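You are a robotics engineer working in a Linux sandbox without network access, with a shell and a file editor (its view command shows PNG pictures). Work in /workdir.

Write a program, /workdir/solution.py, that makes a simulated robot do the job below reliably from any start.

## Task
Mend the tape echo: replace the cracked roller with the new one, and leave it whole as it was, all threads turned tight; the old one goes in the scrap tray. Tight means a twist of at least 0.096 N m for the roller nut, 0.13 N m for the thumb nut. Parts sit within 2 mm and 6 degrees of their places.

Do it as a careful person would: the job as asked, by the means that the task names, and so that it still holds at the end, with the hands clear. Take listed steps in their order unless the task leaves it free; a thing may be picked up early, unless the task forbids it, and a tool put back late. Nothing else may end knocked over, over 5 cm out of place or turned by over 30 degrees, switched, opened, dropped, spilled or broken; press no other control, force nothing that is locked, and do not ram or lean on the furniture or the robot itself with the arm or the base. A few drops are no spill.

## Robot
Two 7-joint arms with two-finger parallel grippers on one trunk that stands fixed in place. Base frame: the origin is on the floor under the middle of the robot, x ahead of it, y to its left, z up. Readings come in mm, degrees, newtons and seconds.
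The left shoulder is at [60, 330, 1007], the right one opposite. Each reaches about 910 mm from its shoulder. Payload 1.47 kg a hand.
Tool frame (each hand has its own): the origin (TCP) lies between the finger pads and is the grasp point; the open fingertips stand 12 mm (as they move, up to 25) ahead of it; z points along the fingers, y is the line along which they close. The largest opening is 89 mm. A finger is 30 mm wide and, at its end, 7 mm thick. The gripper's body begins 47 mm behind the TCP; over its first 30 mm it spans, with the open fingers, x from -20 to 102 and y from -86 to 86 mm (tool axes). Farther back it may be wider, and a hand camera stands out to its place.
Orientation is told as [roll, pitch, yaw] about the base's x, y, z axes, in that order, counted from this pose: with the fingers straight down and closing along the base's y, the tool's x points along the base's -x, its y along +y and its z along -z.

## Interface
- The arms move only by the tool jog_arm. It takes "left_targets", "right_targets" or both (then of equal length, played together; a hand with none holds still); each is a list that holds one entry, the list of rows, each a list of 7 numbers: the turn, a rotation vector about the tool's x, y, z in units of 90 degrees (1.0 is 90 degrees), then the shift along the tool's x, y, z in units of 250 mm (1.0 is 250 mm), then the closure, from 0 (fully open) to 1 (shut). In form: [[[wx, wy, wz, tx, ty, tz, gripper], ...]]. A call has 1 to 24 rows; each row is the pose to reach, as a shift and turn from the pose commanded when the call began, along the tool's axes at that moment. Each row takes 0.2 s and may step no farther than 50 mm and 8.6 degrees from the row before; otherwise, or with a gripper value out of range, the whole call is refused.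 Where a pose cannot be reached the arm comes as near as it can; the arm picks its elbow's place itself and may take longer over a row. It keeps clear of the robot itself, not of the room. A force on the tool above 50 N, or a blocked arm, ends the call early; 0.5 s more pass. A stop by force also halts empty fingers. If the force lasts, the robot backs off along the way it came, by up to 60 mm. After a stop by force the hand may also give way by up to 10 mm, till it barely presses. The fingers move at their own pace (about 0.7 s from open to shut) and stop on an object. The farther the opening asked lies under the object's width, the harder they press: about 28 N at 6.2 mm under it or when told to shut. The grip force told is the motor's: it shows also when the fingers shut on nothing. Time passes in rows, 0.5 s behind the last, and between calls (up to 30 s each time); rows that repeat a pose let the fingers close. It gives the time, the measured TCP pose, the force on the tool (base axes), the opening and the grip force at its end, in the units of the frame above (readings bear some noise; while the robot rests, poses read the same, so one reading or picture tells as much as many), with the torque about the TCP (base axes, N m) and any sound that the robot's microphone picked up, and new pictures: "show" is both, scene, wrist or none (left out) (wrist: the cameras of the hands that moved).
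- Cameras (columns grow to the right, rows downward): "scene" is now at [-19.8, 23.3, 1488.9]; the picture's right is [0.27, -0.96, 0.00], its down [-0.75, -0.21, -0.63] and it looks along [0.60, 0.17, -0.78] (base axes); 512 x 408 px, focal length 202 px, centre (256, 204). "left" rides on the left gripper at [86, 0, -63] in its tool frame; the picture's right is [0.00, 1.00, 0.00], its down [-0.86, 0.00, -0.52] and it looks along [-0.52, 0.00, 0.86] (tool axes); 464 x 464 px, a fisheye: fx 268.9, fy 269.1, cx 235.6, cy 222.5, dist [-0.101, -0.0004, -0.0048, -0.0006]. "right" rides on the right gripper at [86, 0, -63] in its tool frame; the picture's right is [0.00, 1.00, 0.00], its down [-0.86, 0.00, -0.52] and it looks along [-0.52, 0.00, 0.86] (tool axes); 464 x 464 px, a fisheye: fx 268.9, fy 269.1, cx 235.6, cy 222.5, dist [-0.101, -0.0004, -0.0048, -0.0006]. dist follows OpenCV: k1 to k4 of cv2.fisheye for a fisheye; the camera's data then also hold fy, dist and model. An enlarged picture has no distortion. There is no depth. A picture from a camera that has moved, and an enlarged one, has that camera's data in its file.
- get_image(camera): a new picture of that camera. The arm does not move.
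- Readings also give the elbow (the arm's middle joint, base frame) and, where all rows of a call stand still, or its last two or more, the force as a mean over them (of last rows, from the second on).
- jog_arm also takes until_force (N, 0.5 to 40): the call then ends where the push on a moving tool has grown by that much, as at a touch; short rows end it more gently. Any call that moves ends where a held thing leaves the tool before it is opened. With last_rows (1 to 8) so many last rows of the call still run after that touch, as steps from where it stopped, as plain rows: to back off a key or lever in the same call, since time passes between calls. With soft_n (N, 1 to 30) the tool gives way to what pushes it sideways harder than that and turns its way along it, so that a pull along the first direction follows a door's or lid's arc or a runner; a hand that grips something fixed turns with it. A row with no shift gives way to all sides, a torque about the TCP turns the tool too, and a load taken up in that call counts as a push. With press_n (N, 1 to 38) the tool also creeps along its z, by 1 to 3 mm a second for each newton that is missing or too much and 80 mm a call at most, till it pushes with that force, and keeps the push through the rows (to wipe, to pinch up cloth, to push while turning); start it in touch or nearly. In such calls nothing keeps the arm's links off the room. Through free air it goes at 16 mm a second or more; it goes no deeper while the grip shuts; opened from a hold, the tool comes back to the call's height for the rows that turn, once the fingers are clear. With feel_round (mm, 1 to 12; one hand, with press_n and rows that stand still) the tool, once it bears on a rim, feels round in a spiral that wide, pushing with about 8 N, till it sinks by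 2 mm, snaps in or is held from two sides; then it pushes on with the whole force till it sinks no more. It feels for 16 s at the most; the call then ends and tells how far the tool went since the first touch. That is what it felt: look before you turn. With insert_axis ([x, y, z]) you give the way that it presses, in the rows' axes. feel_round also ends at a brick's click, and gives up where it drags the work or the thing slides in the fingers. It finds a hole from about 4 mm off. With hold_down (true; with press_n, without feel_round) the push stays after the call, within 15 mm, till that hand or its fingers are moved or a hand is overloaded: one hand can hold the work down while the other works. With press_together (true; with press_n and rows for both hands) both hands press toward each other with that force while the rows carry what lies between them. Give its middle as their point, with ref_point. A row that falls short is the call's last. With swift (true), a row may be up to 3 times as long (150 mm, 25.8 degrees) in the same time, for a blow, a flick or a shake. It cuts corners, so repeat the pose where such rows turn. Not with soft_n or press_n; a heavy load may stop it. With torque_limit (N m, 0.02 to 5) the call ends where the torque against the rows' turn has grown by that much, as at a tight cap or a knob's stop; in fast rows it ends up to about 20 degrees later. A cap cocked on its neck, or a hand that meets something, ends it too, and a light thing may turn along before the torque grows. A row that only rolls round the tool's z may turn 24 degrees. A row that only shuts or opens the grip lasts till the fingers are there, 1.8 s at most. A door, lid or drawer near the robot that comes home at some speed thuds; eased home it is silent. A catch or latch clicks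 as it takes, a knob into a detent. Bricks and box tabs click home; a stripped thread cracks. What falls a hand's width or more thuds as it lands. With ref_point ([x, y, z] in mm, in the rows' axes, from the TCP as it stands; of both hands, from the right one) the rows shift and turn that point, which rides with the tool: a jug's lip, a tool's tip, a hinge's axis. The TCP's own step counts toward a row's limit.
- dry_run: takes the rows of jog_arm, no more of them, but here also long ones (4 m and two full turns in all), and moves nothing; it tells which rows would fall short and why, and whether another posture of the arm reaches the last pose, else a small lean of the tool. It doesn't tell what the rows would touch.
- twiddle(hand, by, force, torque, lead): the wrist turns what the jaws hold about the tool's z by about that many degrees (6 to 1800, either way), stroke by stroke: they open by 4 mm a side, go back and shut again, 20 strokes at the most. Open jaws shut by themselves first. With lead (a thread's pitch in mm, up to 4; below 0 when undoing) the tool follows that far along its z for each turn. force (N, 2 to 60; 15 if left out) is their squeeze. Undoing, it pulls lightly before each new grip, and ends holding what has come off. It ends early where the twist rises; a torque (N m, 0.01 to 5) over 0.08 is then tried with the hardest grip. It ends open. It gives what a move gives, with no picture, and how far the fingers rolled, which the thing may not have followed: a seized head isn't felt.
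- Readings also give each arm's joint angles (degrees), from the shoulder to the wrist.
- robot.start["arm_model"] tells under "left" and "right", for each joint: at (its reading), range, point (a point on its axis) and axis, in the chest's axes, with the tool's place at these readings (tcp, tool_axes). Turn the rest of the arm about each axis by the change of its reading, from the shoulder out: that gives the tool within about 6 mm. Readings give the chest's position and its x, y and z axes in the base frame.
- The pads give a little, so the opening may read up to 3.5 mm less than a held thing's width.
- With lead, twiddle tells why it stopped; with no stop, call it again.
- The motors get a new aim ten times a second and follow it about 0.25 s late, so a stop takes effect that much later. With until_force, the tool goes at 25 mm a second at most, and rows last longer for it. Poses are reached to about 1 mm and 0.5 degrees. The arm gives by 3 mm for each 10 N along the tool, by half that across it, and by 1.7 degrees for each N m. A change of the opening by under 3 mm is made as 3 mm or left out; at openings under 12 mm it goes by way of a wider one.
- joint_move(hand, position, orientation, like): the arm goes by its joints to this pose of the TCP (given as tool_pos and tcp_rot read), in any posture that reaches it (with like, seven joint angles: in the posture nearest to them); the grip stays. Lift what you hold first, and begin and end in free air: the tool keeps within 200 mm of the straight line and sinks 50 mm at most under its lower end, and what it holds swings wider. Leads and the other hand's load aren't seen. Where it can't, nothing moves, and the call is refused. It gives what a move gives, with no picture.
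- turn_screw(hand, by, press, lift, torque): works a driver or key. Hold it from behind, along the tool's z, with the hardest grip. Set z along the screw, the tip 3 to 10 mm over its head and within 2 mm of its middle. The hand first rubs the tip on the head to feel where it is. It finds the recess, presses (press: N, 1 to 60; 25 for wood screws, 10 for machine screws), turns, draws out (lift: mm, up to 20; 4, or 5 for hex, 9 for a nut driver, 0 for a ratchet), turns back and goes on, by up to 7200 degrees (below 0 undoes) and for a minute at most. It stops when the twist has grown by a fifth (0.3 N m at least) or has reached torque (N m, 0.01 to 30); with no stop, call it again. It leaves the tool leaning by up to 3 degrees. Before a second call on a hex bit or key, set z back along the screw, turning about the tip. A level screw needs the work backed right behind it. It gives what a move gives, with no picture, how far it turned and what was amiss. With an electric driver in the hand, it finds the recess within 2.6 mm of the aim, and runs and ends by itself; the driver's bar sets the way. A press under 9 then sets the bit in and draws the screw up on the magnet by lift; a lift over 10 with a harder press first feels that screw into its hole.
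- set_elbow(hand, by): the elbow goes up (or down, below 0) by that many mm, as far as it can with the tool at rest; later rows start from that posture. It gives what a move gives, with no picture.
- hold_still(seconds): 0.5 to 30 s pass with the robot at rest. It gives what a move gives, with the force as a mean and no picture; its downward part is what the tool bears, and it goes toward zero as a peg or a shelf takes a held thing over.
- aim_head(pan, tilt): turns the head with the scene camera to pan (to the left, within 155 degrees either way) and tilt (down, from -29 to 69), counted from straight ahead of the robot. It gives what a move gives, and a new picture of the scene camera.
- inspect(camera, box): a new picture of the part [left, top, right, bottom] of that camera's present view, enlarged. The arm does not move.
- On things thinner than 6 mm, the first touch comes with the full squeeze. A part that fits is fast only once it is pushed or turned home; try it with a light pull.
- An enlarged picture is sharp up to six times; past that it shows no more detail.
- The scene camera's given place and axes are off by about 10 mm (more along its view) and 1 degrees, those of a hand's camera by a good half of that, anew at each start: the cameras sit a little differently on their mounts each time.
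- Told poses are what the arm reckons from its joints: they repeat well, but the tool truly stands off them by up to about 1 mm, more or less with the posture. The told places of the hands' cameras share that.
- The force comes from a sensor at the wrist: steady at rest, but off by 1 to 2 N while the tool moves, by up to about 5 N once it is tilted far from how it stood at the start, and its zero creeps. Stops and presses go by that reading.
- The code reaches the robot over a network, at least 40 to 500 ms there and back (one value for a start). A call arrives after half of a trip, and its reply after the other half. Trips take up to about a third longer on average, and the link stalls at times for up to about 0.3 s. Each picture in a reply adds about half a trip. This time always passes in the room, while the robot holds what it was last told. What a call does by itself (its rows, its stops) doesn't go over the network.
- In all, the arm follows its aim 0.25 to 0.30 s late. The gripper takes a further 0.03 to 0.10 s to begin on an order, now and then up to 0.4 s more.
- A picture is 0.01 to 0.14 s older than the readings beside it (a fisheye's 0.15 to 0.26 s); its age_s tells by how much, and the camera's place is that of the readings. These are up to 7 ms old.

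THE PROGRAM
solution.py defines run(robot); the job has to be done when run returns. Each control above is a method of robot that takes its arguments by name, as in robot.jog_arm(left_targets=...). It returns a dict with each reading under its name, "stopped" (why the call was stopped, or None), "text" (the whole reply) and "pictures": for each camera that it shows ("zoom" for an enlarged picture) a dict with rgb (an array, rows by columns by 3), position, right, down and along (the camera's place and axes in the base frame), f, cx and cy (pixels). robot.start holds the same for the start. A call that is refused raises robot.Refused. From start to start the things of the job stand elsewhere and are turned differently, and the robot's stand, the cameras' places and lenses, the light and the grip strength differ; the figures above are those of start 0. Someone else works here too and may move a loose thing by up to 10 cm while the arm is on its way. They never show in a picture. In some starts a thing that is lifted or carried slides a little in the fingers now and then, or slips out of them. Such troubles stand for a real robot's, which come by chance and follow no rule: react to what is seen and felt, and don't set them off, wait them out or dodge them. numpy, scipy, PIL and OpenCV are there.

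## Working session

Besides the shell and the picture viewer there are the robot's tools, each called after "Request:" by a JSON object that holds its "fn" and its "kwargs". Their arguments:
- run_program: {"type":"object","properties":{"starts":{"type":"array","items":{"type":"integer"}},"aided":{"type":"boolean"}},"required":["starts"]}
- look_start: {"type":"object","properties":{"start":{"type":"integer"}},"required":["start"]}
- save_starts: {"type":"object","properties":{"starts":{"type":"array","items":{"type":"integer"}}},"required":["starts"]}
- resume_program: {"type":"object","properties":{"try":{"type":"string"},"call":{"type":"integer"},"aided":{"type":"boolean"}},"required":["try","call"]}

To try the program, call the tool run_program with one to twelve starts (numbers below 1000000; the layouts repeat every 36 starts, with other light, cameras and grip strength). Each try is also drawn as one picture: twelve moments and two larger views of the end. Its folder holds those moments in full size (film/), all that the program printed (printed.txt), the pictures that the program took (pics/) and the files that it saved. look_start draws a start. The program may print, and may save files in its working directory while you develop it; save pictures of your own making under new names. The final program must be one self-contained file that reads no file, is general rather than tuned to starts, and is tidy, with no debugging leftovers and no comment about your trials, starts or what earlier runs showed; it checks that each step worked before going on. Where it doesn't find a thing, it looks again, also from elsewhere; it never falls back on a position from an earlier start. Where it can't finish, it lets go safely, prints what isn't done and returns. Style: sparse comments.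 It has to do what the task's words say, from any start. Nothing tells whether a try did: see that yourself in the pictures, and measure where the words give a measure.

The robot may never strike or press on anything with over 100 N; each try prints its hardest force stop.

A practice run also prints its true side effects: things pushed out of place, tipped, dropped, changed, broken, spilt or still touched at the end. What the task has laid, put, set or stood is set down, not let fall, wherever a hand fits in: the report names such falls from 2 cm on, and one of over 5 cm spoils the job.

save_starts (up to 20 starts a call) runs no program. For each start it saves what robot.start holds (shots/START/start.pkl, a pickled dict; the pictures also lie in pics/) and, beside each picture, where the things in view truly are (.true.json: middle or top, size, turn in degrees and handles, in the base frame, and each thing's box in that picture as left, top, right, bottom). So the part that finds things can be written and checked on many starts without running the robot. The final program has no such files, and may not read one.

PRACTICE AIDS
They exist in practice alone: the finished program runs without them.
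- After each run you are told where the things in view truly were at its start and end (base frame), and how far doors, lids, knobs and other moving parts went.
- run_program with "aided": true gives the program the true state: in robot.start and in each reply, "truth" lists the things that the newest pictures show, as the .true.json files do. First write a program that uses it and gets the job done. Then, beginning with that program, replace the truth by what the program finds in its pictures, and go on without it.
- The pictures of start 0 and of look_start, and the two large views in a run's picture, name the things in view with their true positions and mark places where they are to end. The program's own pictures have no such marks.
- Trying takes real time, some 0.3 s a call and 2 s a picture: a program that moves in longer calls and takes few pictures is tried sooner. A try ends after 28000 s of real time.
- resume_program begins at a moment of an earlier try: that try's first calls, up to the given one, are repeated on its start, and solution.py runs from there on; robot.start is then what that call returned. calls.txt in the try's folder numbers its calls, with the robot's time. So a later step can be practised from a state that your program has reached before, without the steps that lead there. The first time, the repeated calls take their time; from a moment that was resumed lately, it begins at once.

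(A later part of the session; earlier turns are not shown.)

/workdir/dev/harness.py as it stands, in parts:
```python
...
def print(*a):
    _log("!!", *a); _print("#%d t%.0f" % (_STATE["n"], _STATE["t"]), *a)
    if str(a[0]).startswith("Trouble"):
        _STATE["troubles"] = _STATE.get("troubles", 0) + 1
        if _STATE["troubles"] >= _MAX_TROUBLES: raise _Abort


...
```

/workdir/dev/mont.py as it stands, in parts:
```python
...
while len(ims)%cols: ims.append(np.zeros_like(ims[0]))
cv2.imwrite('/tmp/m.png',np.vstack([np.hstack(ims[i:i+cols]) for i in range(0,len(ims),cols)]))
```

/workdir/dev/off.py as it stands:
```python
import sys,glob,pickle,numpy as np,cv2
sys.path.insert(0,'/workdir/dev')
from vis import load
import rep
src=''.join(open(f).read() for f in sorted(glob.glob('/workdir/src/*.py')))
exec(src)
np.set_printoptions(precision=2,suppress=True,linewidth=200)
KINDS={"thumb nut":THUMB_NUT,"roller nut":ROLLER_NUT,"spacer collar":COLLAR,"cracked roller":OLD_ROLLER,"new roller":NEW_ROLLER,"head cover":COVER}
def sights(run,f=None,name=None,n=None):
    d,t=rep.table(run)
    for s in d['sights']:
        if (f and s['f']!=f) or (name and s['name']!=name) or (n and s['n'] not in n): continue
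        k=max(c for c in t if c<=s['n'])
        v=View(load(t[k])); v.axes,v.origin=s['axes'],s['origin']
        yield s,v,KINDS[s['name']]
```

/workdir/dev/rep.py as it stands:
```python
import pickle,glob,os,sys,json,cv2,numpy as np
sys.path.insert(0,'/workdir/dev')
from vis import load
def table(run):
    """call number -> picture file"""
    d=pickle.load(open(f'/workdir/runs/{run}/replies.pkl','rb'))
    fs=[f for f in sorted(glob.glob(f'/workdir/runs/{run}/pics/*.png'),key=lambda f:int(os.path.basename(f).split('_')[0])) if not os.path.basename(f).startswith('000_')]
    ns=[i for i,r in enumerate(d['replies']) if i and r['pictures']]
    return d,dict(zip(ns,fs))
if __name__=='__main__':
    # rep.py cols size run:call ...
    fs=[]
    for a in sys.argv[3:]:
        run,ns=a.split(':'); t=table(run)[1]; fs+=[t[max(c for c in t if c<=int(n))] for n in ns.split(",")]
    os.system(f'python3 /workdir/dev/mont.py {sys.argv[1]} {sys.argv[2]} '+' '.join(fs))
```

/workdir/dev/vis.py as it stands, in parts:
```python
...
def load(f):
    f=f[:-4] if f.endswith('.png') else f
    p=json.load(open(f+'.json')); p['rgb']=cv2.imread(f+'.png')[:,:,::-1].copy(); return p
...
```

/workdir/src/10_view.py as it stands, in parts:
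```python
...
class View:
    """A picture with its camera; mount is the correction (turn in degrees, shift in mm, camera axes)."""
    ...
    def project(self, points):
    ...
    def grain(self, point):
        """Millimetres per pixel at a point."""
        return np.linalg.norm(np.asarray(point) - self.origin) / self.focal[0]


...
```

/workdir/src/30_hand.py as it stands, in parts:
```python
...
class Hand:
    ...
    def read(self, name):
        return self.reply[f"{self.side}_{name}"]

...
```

Request:
{"fn": "run_program", "kwargs": {"starts": [36,37,39,41,43,45,47,48,50,51,52,53], "aided": true}}

```text
start 36: the program ran to its end; ended at 1336 s after 496 calls; force stops 0; side effects: echo collar on the floor; echo roller worn was dropped, not set down; picture: runs/018_start36/film.png
truly, at the start (base frame, mm): new roller middle [567.0, -128.0, 747.0], turned 37.0 degrees; head cover middle [640.0, 80.0, 831.0], turned -90.0 degrees; thumb nut middle [640.0, 155.0, 845.0], turned -90.0 degrees; thumb nut middle [640.0, 5.0, 845.0], turned -90.0 degrees; echo scrap top [655.0, 360.0, 744.0], turned -90.0 degrees; tape echo middle [679.0, 80.0, 793.0], turned -90.0 degrees
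truly, at the end (base frame, mm): 
#496 t1335 The roller is replaced and the echo is closed.
calls 496 sim 1335.4 real 1912

start 37: the program ran to its end; ended at 1473 s after 664 calls; force stops 0; side effects: echo roller worn on the floor; echo roller on the floor; echo roller worn was dropped, not set down; picture: runs/018_start37/film.png
truly, at the start (base frame, mm): new roller middle [634.0, -318.0, 747.0], turned -104.0 degrees; head cover middle [640.0, -70.0, 831.0], turned -90.0 degrees; thumb nut middle [640.0, 5.0, 845.0], turned -90.0 degrees; thumb nut middle [640.0, -145.0, 845.0], turned -90.0 degrees; echo scrap top [655.0, 210.0, 744.0], turned -90.0 degrees; scrap tray middle [655.0, 210.0, 752.0], turned -90.0 degrees; tape echo middle [679.0, -70.0, 793.0], turned -90.0 degrees
truly, at the end (base frame, mm): new roller middle [810.0, 459.0, 14.0], turned 92.0 degrees; spacer collar middle [619.0, -309.0, 748.0], turned -123.0 degrees; head cover middle [539.0, -78.0, 768.0], turned -89.0 degrees; roller nut middle [550.0, -382.0, 750.0], turned -155.0 degrees; thumb nut middle [636.0, -293.0, 746.0], turned 6.0 degrees; thumb nut middle [599.0, -300.0, 746.0], turned -34.0 degrees; cracked roller middle [341.0, -261.0, 7.0], turned 124.0 degrees; echo scrap top [655.0, 210.0, 744.0], turned -90.0 degrees; scrap tray middle [655.0, 210.0, 752.0], turned -90.0 degrees; tape echo middle [679.0, -70.0, 793.0], turned -90.0 degrees
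#444 t1176 Trouble: the fingers have met something at the right thumb nut.
#456 t1190 Trouble: the fingers have met something at the right thumb nut.
#468 t1205 Trouble: the fingers have met something at the right thumb nut.
#479 t1218 Trouble: the fingers have met something at the right thumb nut.
#491 t1232 Trouble: the fingers have met something at the right thumb nut.
#503 t1248 Trouble: the fingers have met something at the right thumb nut.
#514 t1260 Trouble: the fingers have met something at the right thumb nut.
#526 t1274 Trouble: the fingers have met something at the right thumb nut.
gave up the fingers have met something at the right thumb nut
#664 t1473 The roller is replaced and the echo is closed.
calls 664 sim 1473.3 real 2057

start 39: the program ran to its end; ended at 1380 s after 589 calls; force stops 0; side effects: echo thumb0 on the floor; echo roller worn was dropped, not set down; picture: runs/018_start39/film.png
truly, at the start (base frame, mm): new roller middle [640.0, -259.0, 747.0], turned -54.0 degrees; head cover middle [640.0, -70.0, 831.0], turned -90.0 degrees; thumb nut middle [640.0, 5.0, 845.0], turned -90.0 degrees; thumb nut middle [640.0, -145.0, 845.0], turned -90.0 degrees; echo scrap top [655.0, 210.0, 744.0], turned -90.0 degrees; scrap tray middle [655.0, 210.0, 752.0], turned -90.0 degrees
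truly, at the end (base frame, mm): new roller middle [622.0, -258.0, 747.0], turned -57.0 degrees; spacer collar middle [505.0, 268.0, 748.0], turned 151.0 degrees; head cover middle [598.0, -273.0, 782.0], turned -95.0 degrees; roller nut middle [584.0, -475.0, 750.0], turned -4.0 degrees; thumb nut middle [166.0, -182.0, 11.0], turned 59.0 degrees; thumb nut middle [597.0, -254.0, 746.0], turned -52.0 degrees; cracked roller middle [606.0, -202.0, 803.0], turned 46.0 degrees; echo scrap top [655.0, 210.0, 744.0], turned -90.0 degrees; scrap tray middle [655.0, 210.0, 752.0], turned -90.0 degrees; tape echo middle [679.0, -70.0, 793.0], turned -90.0 degrees
#322 t1005 Trouble: the roller nut is no longer where it was.
#328 t1011 Trouble: the roller nut has been found in another place.
#475 t1222 Trouble: the fingers have missed the new roller.
#483 t1235 Trouble: the new roller has been found in another place.
#493 t1249 Trouble: the new roller has been found in another place.
#504 t1267 Trouble: the fingers have met something at the new roller.
#516 t1281 Trouble: the fingers have met something at the new roller.
#528 t1296 Trouble: the fingers have met something at the new roller.
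#539 t1308 Trouble: the fingers have met something at the new roller.
#551 t1322 Trouble: the fingers have met something at the new roller.
gave up the fingers have met something at the new roller
#589 t1380 The roller is replaced and the echo is closed.
calls 589 sim 1380.0 real 1932

start 41: the program ran to its end; ended at 1318 s after 614 calls; force stops 0; side effects: echo nut on the floor; echo roller worn was dropped, not set down; picture: runs/018_start41/film.png
truly, at the start (base frame, mm): new roller middle [628.0, -304.0, 747.0], turned -104.0 degrees; head cover middle [640.0, -20.0, 831.0], turned -90.0 degrees; thumb nut middle [640.0, 55.0, 845.0], turned -90.0 degrees; thumb nut middle [640.0, -95.0, 845.0], turned -90.0 degrees; echo scrap top [655.0, 260.0, 744.0], turned -90.0 degrees; scrap tray middle [655.0, 260.0, 752.0], turned -90.0 degrees; tape echo middle [679.0, -20.0, 793.0], turned -90.0 degrees
truly, at the end (base frame, mm): new roller middle [611.0, -151.0, 815.0], turned -58.0 degrees; spacer collar middle [682.0, -386.0, 744.0], turned 161.0 degrees; head cover middle [612.0, -194.0, 798.0], turned -72.0 degrees; roller nut middle [223.0, -232.0, 10.0], turned 89.0 degrees; thumb nut middle [640.0, 55.0, 851.0], turned 82.0 degrees; thumb nut middle [608.0, -155.0, 802.0], turned -1.0 degrees; cracked roller middle [131.0, 119.0, 53.0], turned 122.0 degrees; echo scrap top [655.0, 260.0, 744.0], turned -90.0 degrees; scrap tray middle [655.0, 260.0, 752.0], turned -90.0 degrees; tape echo middle [679.0, -20.0, 793.0], turned -90.0 degrees
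#614 t1318 The roller is replaced and the echo is closed.
calls 614 sim 1317.5 real 1959

start 43: the program ran to its end; ended at 1470 s after 593 calls; force stops 0; side effects: echo collar on the floor; echo roller worn was dropped, not set down; picture: runs/018_start43/film.png
truly, at the start (base frame, mm): new roller middle [530.0, -260.0, 747.0], turned 117.0 degrees; head cover middle [640.0, -70.0, 831.0], turned -90.0 degrees; thumb nut middle [640.0, 5.0, 845.0], turned -90.0 degrees; thumb nut middle [640.0, -145.0, 845.0], turned -90.0 degrees; echo scrap top [655.0, 210.0, 744.0], turned -90.0 degrees; scrap tray middle [655.0, 210.0, 752.0], turned -90.0 degrees
truly, at the end (base frame, mm): 
#330 t1055 Trouble: the roller nut is no longer where it was.
#336 t1062 Trouble: the roller nut has been found in another place.
#593 t1470 The roller is replaced and the echo is closed.
calls 593 sim 1470.1 real 2066

start 45: the program ran to its end; ended at 1404 s after 552 calls; force stops 0; side effects: echo thumb1 on the floor; echo roller worn was dropped, not set down; picture: runs/018_start45/film.png
truly, at the start (base frame, mm): new roller middle [683.0, -323.0, 747.0], turned -63.0 degrees; head cover middle [640.0, -20.0, 831.0], turned -90.0 degrees; thumb nut middle [640.0, 55.0, 845.0], turned -90.0 degrees; thumb nut middle [640.0, -95.0, 845.0], turned -90.0 degrees; echo scrap top [655.0, 260.0, 744.0], turned -90.0 degrees; tape echo middle [679.0, -20.0, 793.0], turned -90.0 degrees
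truly, at the end (base frame, mm): 
#73 t134 Trouble: the fingers may have touched down beside a thumb nut.
#354 t1107 Trouble: the roller nut is no longer where it was.
#361 t1120 Trouble: the roller nut has been found in another place.
#552 t1404 The roller is replaced and the echo is closed.
calls 552 sim 1403.8 real 1977

start 47: the program ran to its end; ended at 1403 s after 598 calls; force stops 0; side effects: echo roller worn on the floor; echo roller worn was dropped, not set down; picture: runs/018_start47/film.png
truly, at the start (base frame, mm): new roller middle [529.0, -166.0, 747.0], turned 8.0 degrees; head cover middle [640.0, 80.0, 831.0], turned -90.0 degrees; thumb nut middle [640.0, 155.0, 845.0], turned -90.0 degrees; thumb nut middle [640.0, 5.0, 845.0], turned -90.0 degrees; echo scrap top [655.0, 360.0, 744.0], turned -90.0 degrees; scrap tray middle [655.0, 360.0, 752.0], turned -90.0 degrees; tape echo middle [679.0, 80.0, 793.0], turned -90.0 degrees
truly, at the end (base frame, mm): new roller middle [606.0, 225.0, 803.0], turned 171.0 degrees; spacer collar middle [526.0, 184.0, 748.0], turned -21.0 degrees; head cover middle [584.0, 81.0, 803.0], turned -89.0 degrees; roller nut middle [527.0, 165.0, 745.0], turned 71.0 degrees; thumb nut middle [530.0, 283.0, 746.0], turned 105.0 degrees; thumb nut middle [502.0, 133.0, 751.0], turned 111.0 degrees; cracked roller middle [436.0, 485.0, 7.0], turned -141.0 degrees; echo scrap top [656.0, 365.0, 744.0], turned -92.0 degrees; scrap tray middle [656.0, 365.0, 752.0], turned -92.0 degrees; tape echo middle [679.0, 80.0, 793.0], turned -90.0 degrees
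#290 t979 Trouble: the fingers have no room beside the roller nut.
#294 t984 Trouble: the fingers have no room beside the roller nut.
#298 t988 Trouble: the fingers have no room beside the roller nut.
#302 t994 Trouble: the fingers have no room beside the roller nut.
#306 t999 Trouble: the fingers have no room beside the roller nut.
#310 t1003 Trouble: the fingers have no room beside the roller nut.
#314 t1008 Trouble: the fingers have no room beside the roller nut.
#318 t1013 Trouble: the fingers have no room beside the roller nut.
gave up the fingers have no room beside the roller nut
#598 t1403 The roller is replaced and the echo is closed.
calls 598 sim 1402.9 real 2023

start 48: the program ran to its end; ended at 1113 s after 459 calls; force stops 0; side effects: none; picture: runs/018_start48/film.png
truly, at the start (base frame, mm): new roller middle [641.0, -292.0, 747.0], turned 70.0 degrees; head cover middle [640.0, -70.0, 831.0], turned -90.0 degrees; thumb nut middle [640.0, 5.0, 845.0], turned -90.0 degrees; thumb nut middle [640.0, -145.0, 845.0], turned -90.0 degrees; echo scrap top [655.0, 210.0, 744.0], turned -90.0 degrees; scrap tray middle [655.0, 210.0, 752.0], turned -90.0 degrees; tape echo middle [679.0, -70.0, 793.0], turned -90.0 degrees
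truly, at the end (base frame, mm): 
#459 t1113 The roller is replaced and the echo is closed.
calls 459 sim 1112.8 real 1697

start 50: the program ran to its end; ended at 1533 s after 594 calls; force stops 0; side effects: echo roller worn was dropped, not set down; picture: runs/018_start50/film.png
truly, at the start (base frame, mm): new roller middle [554.0, -268.0, 747.0], turned -137.0 degrees; head cover middle [640.0, 80.0, 831.0], turned -90.0 degrees; thumb nut middle [640.0, 155.0, 845.0], turned -90.0 degrees; thumb nut middle [640.0, 5.0, 845.0], turned -90.0 degrees; echo scrap top [655.0, 360.0, 744.0], turned -90.0 degrees; tape echo middle [679.0, 80.0, 793.0], turned -90.0 degrees; scrap tray middle [655.0, 360.0, 752.0], turned -90.0 degrees
truly, at the end (base frame, mm): new roller middle [640.0, 55.0, 807.0], turned -139.0 degrees; head cover middle [588.0, 288.0, 781.0], turned -66.0 degrees; roller nut middle [523.0, -233.0, 750.0], turned 28.0 degrees; thumb nut middle [661.0, 277.0, 751.0], turned -160.0 degrees; thumb nut middle [629.0, 170.0, 807.0], turned -23.0 degrees; cracked roller middle [601.0, 253.0, 747.0], turned -103.0 degrees; echo scrap top [659.0, 361.0, 744.0], turned -90.0 degrees; scrap tray middle [659.0, 361.0, 752.0], turned -90.0 degrees; tape echo middle [679.0, 80.0, 793.0], turned -90.0 degrees
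#594 t1533 The roller is replaced and the echo is closed.
calls 594 sim 1532.9 real 2124

start 51: the program ran to its end; ended at 1346 s after 499 calls; force stops 0; side effects: echo roller worn on the floor; echo roller worn was dropped, not set down; picture: runs/018_start51/film.png
truly, at the start (base frame, mm): new roller middle [780.0, -181.0, 747.0], turned -141.0 degrees; head cover middle [640.0, 80.0, 831.0], turned -90.0 degrees; thumb nut middle [640.0, 155.0, 845.0], turned -90.0 degrees; thumb nut middle [640.0, 5.0, 845.0], turned -90.0 degrees; echo scrap top [655.0, 360.0, 744.0], turned -90.0 degrees; scrap tray middle [655.0, 360.0, 752.0], turned -90.0 degrees
truly, at the end (base frame, mm): 
#453 t1265 Trouble: the head cover has slipped out of the fingers.
#460 t1274 Trouble: the head cover has been found in another place.
#499 t1346 The roller is replaced and the echo is closed.
calls 499 sim 1346.0 real 1921

start 52: the program ran to its end; ended at 1257 s after 448 calls; force stops 0; side effects: echo roller worn was dropped, not set down; picture: runs/018_start52/film.png
truly, at the start (base frame, mm): new roller middle [566.0, -172.0, 747.0], turned -101.0 degrees; head cover middle [640.0, 30.0, 831.0], turned -90.0 degrees; thumb nut middle [640.0, 105.0, 845.0], turned -90.0 degrees; thumb nut middle [640.0, -45.0, 845.0], turned -90.0 degrees; echo scrap top [655.0, 310.0, 744.0], turned -90.0 degrees; tape echo middle [679.0, 30.0, 793.0], turned -90.0 degrees
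truly, at the end (base frame, mm): 
#245 t962 Trouble: the cracked roller has slipped out of the fingers.
#448 t1257 The roller is replaced and the echo is closed.
calls 448 sim 1256.7 real 1789

start 53: the program ran to its end; ended at 1536 s after 634 calls; force stops 0; side effects: echo roller worn was dropped, not set down; picture: runs/018_start53/film.png
truly, at the start (base frame, mm): new roller middle [655.0, -313.0, 747.0], turned 108.0 degrees; head cover middle [640.0, -70.0, 831.0], turned -90.0 degrees; thumb nut middle [640.0, 5.0, 845.0], turned -90.0 degrees; thumb nut middle [640.0, -145.0, 845.0], turned -90.0 degrees; echo scrap top [655.0, 210.0, 744.0], turned -90.0 degrees
truly, at the end (base frame, mm): new roller middle [603.0, -207.0, 807.0], turned 93.0 degrees; spacer collar middle [610.0, -191.0, 800.0], turned 100.0 degrees; head cover middle [603.0, -72.0, 812.0], turned -88.0 degrees; roller nut middle [594.0, 92.0, 750.0], turned 103.0 degrees; thumb nut middle [629.0, 137.0, 751.0], turned 107.0 degrees; thumb nut middle [578.0, -239.0, 751.0], turned -88.0 degrees; cracked roller middle [622.0, -95.0, 805.0], turned 88.0 degrees; echo scrap top [655.0, 213.0, 744.0], turned -92.0 degrees; scrap tray middle [655.0, 213.0, 752.0], turned -92.0 degrees; tape echo middle [679.0, -70.0, 793.0], turned -90.0 degrees
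#634 t1536 The roller is replaced and the echo is closed.
calls 634 sim 1535.6 real 2094
```

```bash
cd /workdir; cat > /tmp/a.py <<'E'
import pickle,glob,numpy as np,os
np.set_printoptions(precision=0,suppress=True)
for f in sorted(glob.glob('runs/018_*/drops.pkl')):
    for i,r in enumerate(pickle.load(open(f,'rb'))):
        t=r['truth']
        print(f.split('/')[1][9:],i,r['name'][:11].ljust(11),(r['drop']-r['origin'])[:2],'->',t and (np.array(t['centre'])-r['origin']),t and (t['tilt'],t['yaw']),len(r['views']))
E
python3 /tmp/a.py > /tmp/drops.txt; wc -l /tmp/drops.txt; sort -k3,3 -s /tmp/drops.txt | cut -c1-80
```

```text
118 /tmp/drops.txt
36 6 cracked rol [-34. 143.] -> [-29. 194.  15.] (45, 129.0) 5
37 6 cracked rol [ -34. -157.] -> [ -29. -276.    7.] (180, -67.0) 1
37 7 cracked rol [ -34. -148.] -> [ -37. -196.    7.] (180, -47.0) 1
37 8 cracked rol [ -34. -151.] -> None None 1
39 6 cracked rol [ -34. -139.] -> None None 1
41 8 cracked rol [-64. -78.] -> [-509.  139. -687.] (180, 122.0) 1
43 8 cracked rol [-34. 147.] -> [-40. 164.   7.] (0, 67.0) 1
43 9 cracked rol [-66. 118.] -> None None 1
45 7 cracked rol [ -33. -153.] -> None None 1
47 5 cracked rol [ -6. -25.] -> [-45. -23.  63.] (180, 72.0) 1
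47 6 cracked rol [-34. 146.] -> [-29. 176.   7.] (0, -74.0) 1
47 7 cracked rol [-34. 155.] -> [-204.  405. -733.] (180, -141.0) 1
48 5 cracked rol [-16. -25.] -> None None 1
50 8 cracked rol [-34. 157.] -> [-39. 173.   7.] (180, -103.0) 1
51 4 cracked rol [-66.  45.] -> None None 1
52 4 cracked rol [-34. 149.] -> None None 1
53 7 cracked rol [ -34. -155.] -> [ -35. -193.    7.] (0, 90.0) 1
53 8 cracked rol [-14. -25.] -> [-18. -25.  65.] (9, 88.0) 5
36 8 head cover  [-2. -9.] -> None None 1
37 10 head cover  [-5. -6.] -> [-101.   -8.   28.] (90, -89.0) 5
39 7 head cover  [ -34. -176.] -> [ -42. -202.   42.] (22, -95.0) 5
41 11 head cover  [ -34. -162.] -> [ -28. -174.   58.] (33, -72.0) 5
43 11 head cover  [ -34. -158.] -> None None 1
45 9 head cover  [ -33. -163.] -> None None 1
47 10 head cover  [-8.  3.] -> [-56.   1.  63.] (174, -89.0) 5
48 7 head cover  [ -34. -233.] -> None None 1
50 10 head cover  [-34. 218.] -> [-52. 208.  41.] (21, -66.0) 5
51 6 head cover  [-34. 135.] -> [-35. 133.  63.] (0, -90.0) 5
52 6 head cover  [-34. 176.] -> None None 1
53 11 head cover  [-21.  -3.] -> [-37.  -2.  72.] (20, -88.0) 5
36 7 new roller  [ -34. -143.] -> [ -32. -144.   75.] (7, 39.0) 5
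37 9 new roller  [ -34. -148.] -> [ 170.  529. -726.] (90, 92.0) 1
41 9 new roller  [-16. -25.] -> [-50. -28.  63.] (180, -60.0) 1
41 10 new roller  [ -34. -140.] -> [ -29. -137.   75.] (180, -61.0) 5
43 10 new roller  [ -34. -149.] -> None None 1
45 8 new roller  [ -6. -25.] -> None None 1
47 8 new roller  [-62.  -8.] -> [-95.  -8.   7.] (180, 171.0) 1
47 9 new roller  [-34. 154.] -> [-34. 145.  63.] (174, 171.0) 5
48 6 new roller  [ -0. -25.] -> None None 1
50 9 new roller  [ -3. -25.] -> [  0. -25.  67.] (0, -139.0) 5
51 5 new roller  [-16. -25.] -> None None 1
52 5 new roller  [-69. -11.] -> None None 1
53 9 new roller  [ -66. -104.] -> [-100. -104.    7.] (180, 73.0) 1
53 10 new roller  [ -34. -139.] -> [ -37. -137.   67.] (155, 93.0) 5
36 3 roller nut  [-34. 157.] -> None None 1
37 1 roller nut  [ -34. -153.] -> [ -62. -174.    5.] (0, -61.0) 1
37 2 roller nut  [ -34. -148.] -> [ -90. -312.   10.] (90, -155.0) 5
39 2 roller nut  [-11. -25.] -> [-30. -23.  61.] (0, -144.0) 1
39 3 roller nut  [ -34. -154.] -> [ -56. -404.   10.] (90, -4.0) 5
41 3 roller nut  [-51. -14.] -> [-46. -15.  61.] (0, 2.0) 1
41 4 roller nut  [-69. -28.] -> [-417. -212. -730.] (90, 89.0) 1
43 3 roller nut  [ -34. -147.] -> [ -98. -214.   10.] (90, -155.0) 5
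45 2 roller nut  [-17. -25.] -> [-53.   2.  61.] (0, 95.0) 1
45 3 roller nut  [ -33. -145.] -> [ -32. -138.   61.] (0, 73.0) 1
45 4 roller nut  [ -33. -158.] -> [ -24. -194.    5.] (0, 73.0) 1
48 2 roller nut  [ -34. -152.] -> None None 1
50 2 roller nut  [ -34. -150.] -> [-117. -313.   10.] (90, 28.0) 5
51 1 roller nut  [-10. -25.] -> [-12. -35.  66.] (90, -2.0) 5
52 1 roller nut  [-34. 143.] -> None None 1
53 1 roller nut  [-34. 153.] -> [-45. 162.  10.] (90, 97.0) 5
36 0 spacer coll [-34. 141.] -> [-38. 136.  60.] (0, 126.0) 1
36 1 spacer coll [-34. 142.] -> [-60. 210.   4.] (0, 143.0) 1
36 2 spacer coll [-34. 157.] -> [-753.  236. -732.] (90, -142.0) 1
37 0 spacer coll [ -34. -146.] -> [ -23. -235.    8.] (90, -105.0) 5
39 0 spacer coll [-34. 159.] -> [-11. 196.   4.] (0, -140.0) 1
39 1 spacer coll [-34. 157.] -> [-135.  339.    8.] (90, 151.0) 5
41 0 spacer coll [ -34. -142.] -> [ -26. -131.   60.] (0, 15.0) 1
41 1 spacer coll [ -34. -146.] -> [   9. -165.    4.] (0, 170.0) 1
41 2 spacer coll [ -34. -139.] -> [ -38. -135.   60.] (0, -158.0) 1
43 0 spacer coll [ -34. -158.] -> [ -57. -192.    4.] (0, -122.0) 1
43 1 spacer coll [ -34. -158.] -> [ -34. -166.    4.] (0, -148.0) 1
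43 2 spacer coll [-61. -29.] -> None None 1
45 0 spacer coll [ -8. -25.] -> [-104.  -21.    4.] (180, -136.0) 1
45 1 spacer coll [ -4. -25.] -> [ -0. -26.  64.] (180, -98.0) 5
47 0 spacer coll [-72.  94.] -> [-114.  104.    8.] (90, -21.0) 5
48 0 spacer coll [ -34. -150.] -> [  -9. -166.    4.] (180, -63.0) 1
48 1 spacer coll [ -34. -151.] -> [ -18. -444.    8.] (90, -119.0) 5
50 0 spacer coll [-34. 139.] -> [-41. 161.   4.] (0, 41.0) 1
50 1 spacer coll [-34. 157.] -> [-34. 161.   8.] (90, 44.0) 5
51 0 spacer coll [-67.   3.] -> [-86.  39.   8.] (90, -64.0) 5
52 0 spacer coll [-34. 147.] -> None None 1
53 0 spacer coll [ -34. -146.] -> [ -34. -145.   59.] (6, 80.0) 5
36 4 thumb nut   [-34. 142.] -> None None 1
36 5 thumb nut   [ -34. -150.] -> None None 1
37 3 thumb nut   [-4. 75.] -> [49. 58. 62.] (0, -33.0) 1
37 4 thumb nut   [ -34. -146.] -> [ -29. -148.   61.] (6, -55.0) 5
37 5 thumb nut   [ -34. -153.] -> [ -15. -216.    6.] (0, -19.0) 1
39 4 thumb nut   [-62.  68.] -> [-474. -111. -729.] (90, 59.0) 1
39 5 thumb nut   [ -34. -153.] -> None None 1
41 5 thumb nut   [-9. 75.] -> [  0.  75. 111.] (0, 82.0) 5
41 6 thumb nut   [-66. -99.] -> [-147. -103.    6.] (0, 1.0) 1
41 7 thumb nut   [ -34. -142.] -> [ -33. -141.   62.] (6, -4.0) 5
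43 4 thumb nut   [-34. 142.] -> [-24. 196.   6.] (0, 62.0) 1
43 5 thumb nut   [-51.  97.] -> [-50.  98.  62.] (0, 46.0) 5
43 6 thumb nut   [ -34. -156.] -> [ -36. -265.    6.] (180, -19.0) 1
43 7 thumb nut   [ -34. -156.] -> [ -43. -156.   11.] (90, 0.0) 5
45 5 thumb nut   [-35. 154.] -> None None 1
45 6 thumb nut   [-58.  -3.] -> None None 1
47 1 thumb nut   [-14.  75.] -> [-31. 105.  62.] (0, 125.0) 1
47 2 thumb nut   [-34. 145.] -> [-26. 187.   6.] (180, -140.0) 1
47 3 thumb nut   [-34. 152.] -> [-110.  203.    6.] (0, 105.0) 1
47 4 thumb nut   [-66. -11.] -> [-138.   53.   11.] (90, 111.0) 5
48 3 thumb nut   [-1. 75.] -> None None 1
48 4 thumb nut   [ -34. -145.] -> None None 1
50 3 thumb nut   [-34. 141.] -> [-34. 126.  62.] (0, 1.0) 1
50 4 thumb nut   [-34. 156.] -> [ 21. 197.  11.] (90, -160.0) 5
50 5 thumb nut   [ -34. -151.] -> [  53. -225.    6.] (0, -92.0) 1
50 6 thumb nut   [-13. -75.] -> [-23. -77.  62.] (0, -94.0) 1
50 7 thumb nut   [-4. 75.] -> [-17. 102.  67.] (90, 34.0) 5
51 2 thumb nut   [-34. 147.] -> [-35. 130.  62.] (0, -22.0) 5
51 3 thumb nut   [-71. -77.] -> [-79. -86.   6.] (180, 68.0) 1
52 2 thumb nut   [-34. 149.] -> None None 1
52 3 thumb nut   [ -34. -147.] -> None None 1
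53 2 thumb nut   [-34. 156.] -> [-34. 202.   6.] (0, 79.0) 1
53 3 thumb nut   [-34. 152.] -> [-34. 185.   6.] (180, -127.0) 1
53 4 thumb nut   [-34. 148.] -> [-11. 207.  11.] (90, 107.0) 5
53 5 thumb nut   [-57. -36.] -> [-151.  -17.    6.] (0, 1.0) 1
53 6 thumb nut   [ -34. -159.] -> [ -62. -169.   11.] (90, -88.0) 5
```

View /workdir/runs/018_start48/film.png

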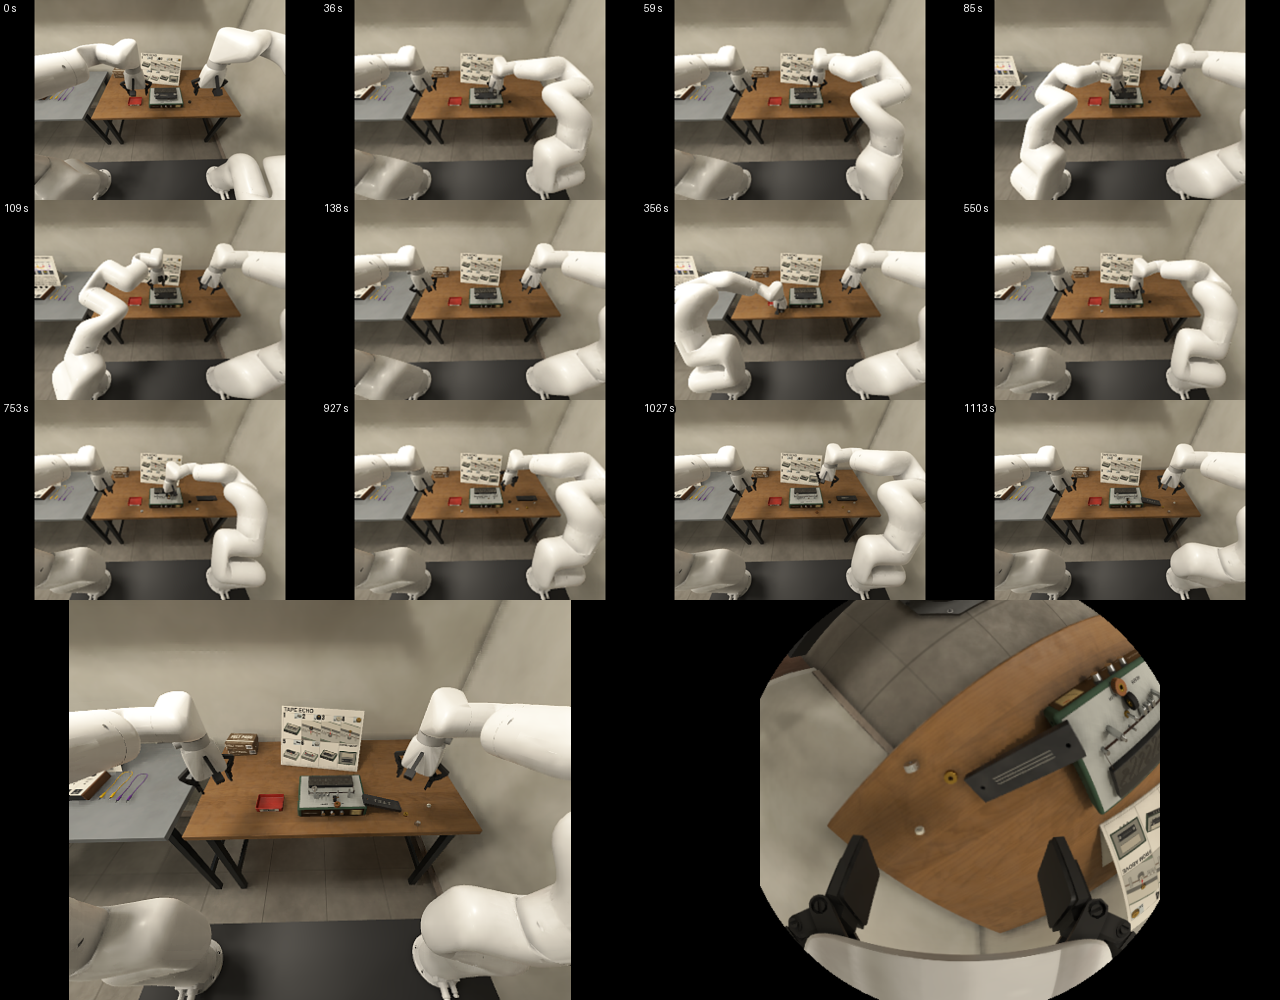

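```bash
cd /workdir && grep -n "DROP\|HEMMED" runs/018_start48/log.txt | cut -c1-200; python3 - <<'E'
import pickle
d=pickle.load(open('runs/018_start48/replies.pkl','rb'))
for i,r in enumerate(d['replies']):
    if r.get('pictures') and i>300: print(i,[t['name'][:6] for t in r.get('truth',[])], end=' | ')
E
```

```text
383:DROP spacer collar [ -34. -150.] [0. 1.] -> (array([  -9., -166.,    4.]), 180, -63.0)
414:DROP spacer collar [ -34. -151.] [ 0. -1.] -> (array([ -19., -444.,    8.]), 90, -119.0)
458:DROP roller nut [ -34. -152.] [ 0. -1.] -> None
489:DROP left thumb nut [-1. 75.] [-1.  0.] -> None
518:DROP right thumb nut [ -34. -144.] [0. 1.] -> None
548:DROP cracked roller [-16. -25.] [-1.  0.] -> None
580:DROP new roller [ -0. -25.] [-1.  0.] -> None
608:DROP head cover [ -34. -233.] [ 0. -1.] -> None
304 ['new ro', 'spacer', 'head c', 'roller', 'thumb ', 'thumb ', 'cracke', 'echo s', 'scrap '] | 307 ['new ro', 'spacer', 'head c', 'roller', 'thumb ', 'thumb ', 'cracke', 'echo s', 'scrap ', 'tape e'] | 310 ['new ro', 'spacer', 'head c', 'roller', 'thumb ', 'thumb ', 'cracke', 'echo s', 'scrap '] | 313 ['new ro', 'spacer', 'head c', 'roller', 'thumb ', 'thumb ', 'cracke', 'echo s', 'scrap '] | 318 ['new ro', 'spacer', 'head c', 'roller', 'thumb ', 'thumb ', 'cracke', 'echo s', 'scrap ', 'tape e'] | 321 ['new ro', 'spacer', 'head c', 'roller', 'thumb ', 'thumb ', 'cracke', 'echo s', 'scrap ', 'tape e'] | 326 ['new ro', 'spacer', 'head c', 'roller', 'thumb ', 'thumb ', 'cracke', 'echo s', 'scrap ', 'tape e'] | 336 [] | 337 [] | 338 [] | 343 [] | 346 [] | 351 [] | 361 [] | 362 [] | 363 [] | 368 [] | 371 [] | 376 [] | 384 [] | 385 [] | 386 [] | 390 [] | 393 [] | 398 [] | 408 [] | 409 [] | 410 [] | 415 [] | 418 [] | 423 [] | 434 [] | 435 [] | 436 [] | 440 [] | 443 [] |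 448 [] | 456 [] | 457 [] | 458 [] | 
```

```bash
cd /workdir && for f in $(grep -l "slipped\|left the tool" runs/*/log.txt); do echo "== $f"; grep -n -m1 -B3 "slipped\|left the tool" $f | grep -v "sight\|==" | cut -c1-190 | head -2; grep -A60 -m1 "slipped\|left the tool" $f | grep "sight\|find_rise" | head -2 | cut -c1-200; done
```

```text
== runs/014_start0/log.txt
214-154 t580 park/set_down/over/go l  p [634.4, 575.4, 889.5] [0.0, 0.2, 90.1] F [0.2, 0.2, -0.3] Mz 0.0 op 48.4 2.3 j7 -115.1 el 403.0
215-      > heard: thud
      sight head cover [633.94 584.46 739.34] -> (array([ 0.44, -0.96,  0.  ]), np.float64(-2.74)) scores [0.92, -1.0, -1.0] swell 0.40 share 0.81 | true ([635.0, 584.0, 747.0], 0, -93.0)
      sight roller nut [639.74  55.09 821.34] -> (array([-0.01, -0.14,  0.  ]), np.float64(0.24)) scores [0.86, 0.39, 0.38] swell 0.03 share 0.92 | true ([640.0, 55.0, 827.0], 0, -90.0)
== runs/015_start2/log.txt
408-289 t912 put_on/fetch/pick/go r  p [614.4, -211.8, 787.4] [-0.1, 0.0, 90.1] F [-0.1, -0.2, 0.2] Mz -0.02 op 28.1 28.4 j7 101.1 el -285.1
409-290 t914 insert/over/rise/go r  p [613.5, -211.7, 898.8] [0.0, 0.0, 90.1] F [-0.1, -0.2, 0.1] Mz -0.02 op 28.1 27.5 j7 101.3 el -294.1
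      sight new roller [ 629.86 -107.97  797.94] -> (array([-0.67, -1.54,  0.  ]), np.float64(0.2)) scores [0.81, -1.0, -1.0] swell -0.06 share 0.96 | true ([630.0, -111.0, 803.0], 0, -135.0)
      sight new roller [ 629.2  -109.51  797.94] -> (array([-0.96, -1.23,  0.  ]), np.float64(0.2)) scores [0.81, 0.17, 0.05] swell -0.08 share 0.96 | true ([630.0, -111.0, 803.0], 0, -135.0)
== runs/015_start8/log.txt
139-104 t324 park/set_down/over/go l  p [594.6, 285.2, 892.6] [0.1, 0.0, -100.0] F [0.2, 0.1, 0.3] Mz 0.0 op 0.0 22.9 j7 80.1 el 296.0
140-      > heard: thud
      sight thumb nut [590.21 289.73 739.79] -> (array([-0.2 ,  0.04,  0.  ]), np.float64(-0.04)) scores [0.99, 0.26, 0.19] swell 0.03 share 0.98 | true ([590.0, 289.0, 746.0], 0, -71.0)
      sight thumb nut [689.83   5.11 838.79] -> (array([ 0.06, -0.21,  0.  ]), np.float64(-0.04)) scores [0.86, 0.22, 0.22] swell 0.06 share 0.95 | true ([690.0, 5.0, 845.0], 0, -90.0)
== runs/016_start11/log.txt
707-515 t1605 f/put_on/_probe/go l  p [644.3, 156.2, 871.4] [-0.2, 0.2, -166.4] F [-0.8, 3.0, 0.3] Mz -0.23 op 23.3 27.8 j7 30.6 el 272.9
708-516 t1606 f/put_on/_probe/go l  p [644.0, 156.1, 871.4] [-0.3, 0.2, -162.2] F [-0.1, 2.2, -0.1] Mz -0.16 op 23.3 27.7 j7 34.5 el 272.0
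      sight thumb nut [643.88 154.87 843.99] -> (array([-0.85, -1.17,  0.  ]), np.float64(0.02)) scores [0.94, 0.31, 0.26] swell -0.08 share 0.94 | true ([640.0, 155.0, 845.0], 0, 178.0)
      sight thumb nut [643.03 153.7  843.99] -> (array([0.37, 1.16, 0.  ]), np.float64(0.02)) scores [0.93, 0.2, 0.19] swell -0.07 share 0.98 | true ([640.0, 155.0, 845.0], 0, 178.0)
== runs/016_start12/log.txt
144-108 t357 park/set_down/over/go l  p [606.8, 63.7, 892.4] [-0.2, -0.1, 155.0] F [-0.4, 0.1, 0.0] Mz 0.01 op 23.7 27.7 j7 3.1 el 253.8
145-109 t362 park/set_down/over/go l  p [606.8, 119.6, 892.8] [0.0, -0.1, -10.4] F [-0.6, -0.1, 0.5] Mz 0.0 op 13.4 3.0 j7 -157.6 el 322.2
      sight thumb nut [608.6  122.37 739.79] -> (array([ 0.06, -0.18,  0.  ]), np.float64(-0.47)) scores [0.98, 0.23, 0.19] swell -0.02 share 0.98 | true ([608.0, 122.0, 746.0], 0, 125.0)
      sight thumb nut [ 639.7  -144.58  838.79] -> (array([ 0.43, -0.  ,  0.  ]), np.float64(-0.47)) scores [0.9, 0.29, 0.23] swell 0.02 share 0.92 | true ([640.0, -145.0, 845.0], 0, -90.0)
== runs/016_start15/log.txt
652-475 t1295 _probe/take_hold/grasp/fingers l  p [643.1, 55.7, 854.4] [-0.1, 0.3, -179.9] F [-1.2, 0.0, 1.5] Mz 0.0 op 20.6 27.7 j7 26.1 el 235.1
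653-476 f/put_on/_probe hold_still 
      sight roller nut [643.37  55.86 826.99] -> (array([-0.52, -1.7 ,  0.  ]), np.float64(0.02)) scores [0.89, 0.36, 0.34] swell -0.10 share 0.92 | true ([640.0, 55.0, 827.0], 0, 18.0)
      sight roller nut [642.85  54.16 826.99] -> (array([0.62, 1.74, 0.  ]), np.float64(0.02)) scores [0.77, 0.22, -2.0] swell -0.11 share 0.88 | true ([640.0, 55.0, 827.0], 0, 18.0)
== runs/016_start38/log.txt
220-!! Trouble: there is no room to lay the head cover down.
221-161 t643 recover/go r  p [640.1, -19.5, 891.3] [0.0, -0.1, -89.9] F [-0.8, -0.5, -1.9] Mz 0.0 op 56.1 27.7 j7 -54.0 el -250.9
      find_rise head cover [640.09 -19.83 824.39] -> -0.52 scores [0.35] swell 0.01 share 0.75 | true ([640.0, -19.0, 831.0], 0, -90.0)
      sight head cover [640.09 -19.83 823.87] -> (array([ 0.16, -0.06,  0.  ]), np.float64(0.48)) scores [0.65, 0.56, -2.0] swell 0.04 share 0.50 | true ([640.0, -19.0, 831.0], 0, -90.0)
== runs/016_start9/log.txt
183-134 t546 park/set_down/over/go r  p [605.5, -154.1, 892.3] [-0.1, -0.1, -113.9] F [0.2, -0.3, -0.3] Mz 0.01 op 24.0 28.1 j7 -43.0 el -303.9
184-135 t550 park/set_down/over/go r  p [606.0, -210.6, 892.8] [-0.1, -0.1, 120.2] F [-0.1, -0.2, 0.0] Mz 0.01 op 0.0 22.4 j7 71.0 el -292.0
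      sight thumb nut [ 606.02 -204.39  739.69] -> (array([-0.37, -0.05,  0.  ]), np.float64(0.07)) scores [0.98, 0.18, 0.17] swell 0.01 share 0.98 | true ([605.0, -204.0, 746.0], 0, 91.0)
      sight head cover [639.93 -20.21 823.69] -> (array([0.19, 0.33, 0.  ]), np.float64(0.09)) scores [0.81, 0.64, -2.0] swell 0.17 share 0.76 | true ([640.0, -20.0, 831.0], 0, -90.0)
== runs/017_start49/log.txt
196-146 t577 park/set_down/over/go r  p [725.2, -194.7, 893.1] [-0.2, -0.1, 120.2] F [0.7, 0.2, 0.2] Mz 0.0 op 23.9 27.6 j7 67.1 el -262.1
198-147 t578 take_off/park/set_down/go r  p [725.3, -194.1, 797.3] [0.2, 0.3, 120.1] F [0.6, -0.1, 0.3] Mz 0.0 op 0.0 22.6 j7 66.8 el -255.0
      sight thumb nut [ 726.46 -193.69  739.89] -> (array([-0.38, -0.32,  0.  ]), np.float64(-0.02)) scores [0.96, 0.17, -2.0] swell 0.04 share 0.98 | true ([726.0, -194.0, 746.0], 0, -14.0)
      sight head cover [690.13  29.96 823.89] -> (array([-0.01, -0.46,  0.  ]), np.float64(-0.02)) scores [0.87, 0.35, 0.28] swell -0.02 share 0.62 | true ([690.0, 30.0, 831.0], 0, -90.0)
== runs/018_start51/log.txt
597-      find_lie head cover [560.15 550.06 740.04] -> [ 0.01  0.01 -0.25  0.25  0.25  0.  ] scores [0.48] swell -0.01 share 0.56 | true ([560.0, 550.0, 748.0], 0, -90.0)
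599-453 t1265 test/_drop_test/pick/go l  p [559.7, 550.5, 780.3] [-0.2, 0.0, 90.0] F [0.5, -0.5, -0.8] Mz 0.03 op 17.2 3.3 j7 -120.0 el 383.1
      sight head cover [561.17 550.36 740.04] -> (array([0.02, 0.8 , 0.  ]), np.float64(-0.41)) scores [0.94, -2.0, -2.0] swell -0.05 share 0.77 | true None
      sight head cover [561.19 551.16 740.04] -> (array([-1.47, -0.21,  0.  ]), np.float64(-0.44)) scores [0.92, 0.69, -2.0] swell -0.04 share 0.81 | true None
== runs/018_start52/log.txt
337-      find_lie cracked roller [639.3    4.75 800.19] -> [-0.    0.   -0.03 -0.   -0.   -0.  ] scores [0.04] swell 0.07 share 0.45 | true ([640.0, 5.0, 807.0], 0, -90.0)
339-245 t962 f/take_off/lift_off/go l {'until_force': 15} p [634.5, 4.7, 851.0] [0.1, -0.1, -179.9] F [0.3, -0.6, -1.2] Mz 0.0 op 5.6 27.7 j7 28.2 el 204.9
      find_rise cracked roller [639.12   4.63 800.19] -> -0.64 scores [0.06] swell 0.03 share 0.52 | true ([640.0, 5.0, 807.0], 0, -90.0)
      sight cracked roller [639.12   4.63 799.55] -> (array([-0.02,  0.36,  0.  ]), np.float64(-0.13)) scores [0.6, 0.23, 0.19] swell 0.08 share 0.64 | true ([640.0, 5.0, 807.0], 0, -90.0)
```

```bash
cd /workdir && cat > dev/askew.py <<'E'
exec(open('/workdir/dev/off.py').read())
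import os
def cases(pat='018_*'):
    for f in sorted(glob.glob(f'/workdir/runs/{pat}/drops.pkl')):
        run=f.split('/')[-2]; d,t=rep.table(run)
        for i,r in enumerate(pickle.load(open(f,'rb'))):
            vs=[]
            for n,axes,origin in r['views']:
                v=View(load(t[max(c for c in t if c<=n)])); v.axes,v.origin=axes,origin; vs.append(v)
            yield f'{run[9:]}.{i}',r,vs
E
cat > /tmp/a.py <<'E'
exec(open('/workdir/dev/askew.py').read())
ims=[]
for tag,r,vs in cases():
    if len(vs)<5 or r['truth'] is None: continue
    c=np.array(r['truth']['centre']); v=vs[1]; p=v.project(c[None])[0]
    h=(110 if 'cover' in r['name'] else 30)/v.grain(c)
    M=np.array([[100/h,0,100-p[0]*100/h],[0,100/h,100-p[1]*100/h]])
    im=cv2.warpAffine(v.rgb,M,(200,200)).astype(np.uint8)[...,::-1].copy()
    cv2.putText(im,f"{tag} {r['name'][:8]} {r['truth']['tilt']}",(2,12),0,0.42,(0,255,255),1); ims.append(im)
while len(ims)%8: ims.append(0*ims[0])
cv2.imwrite('/tmp/m.png',np.vstack([np.hstack(ims[i:i+8]) for i in range(0,len(ims),8)]))
E
python3 /tmp/a.py
```

```text
(no output)
```

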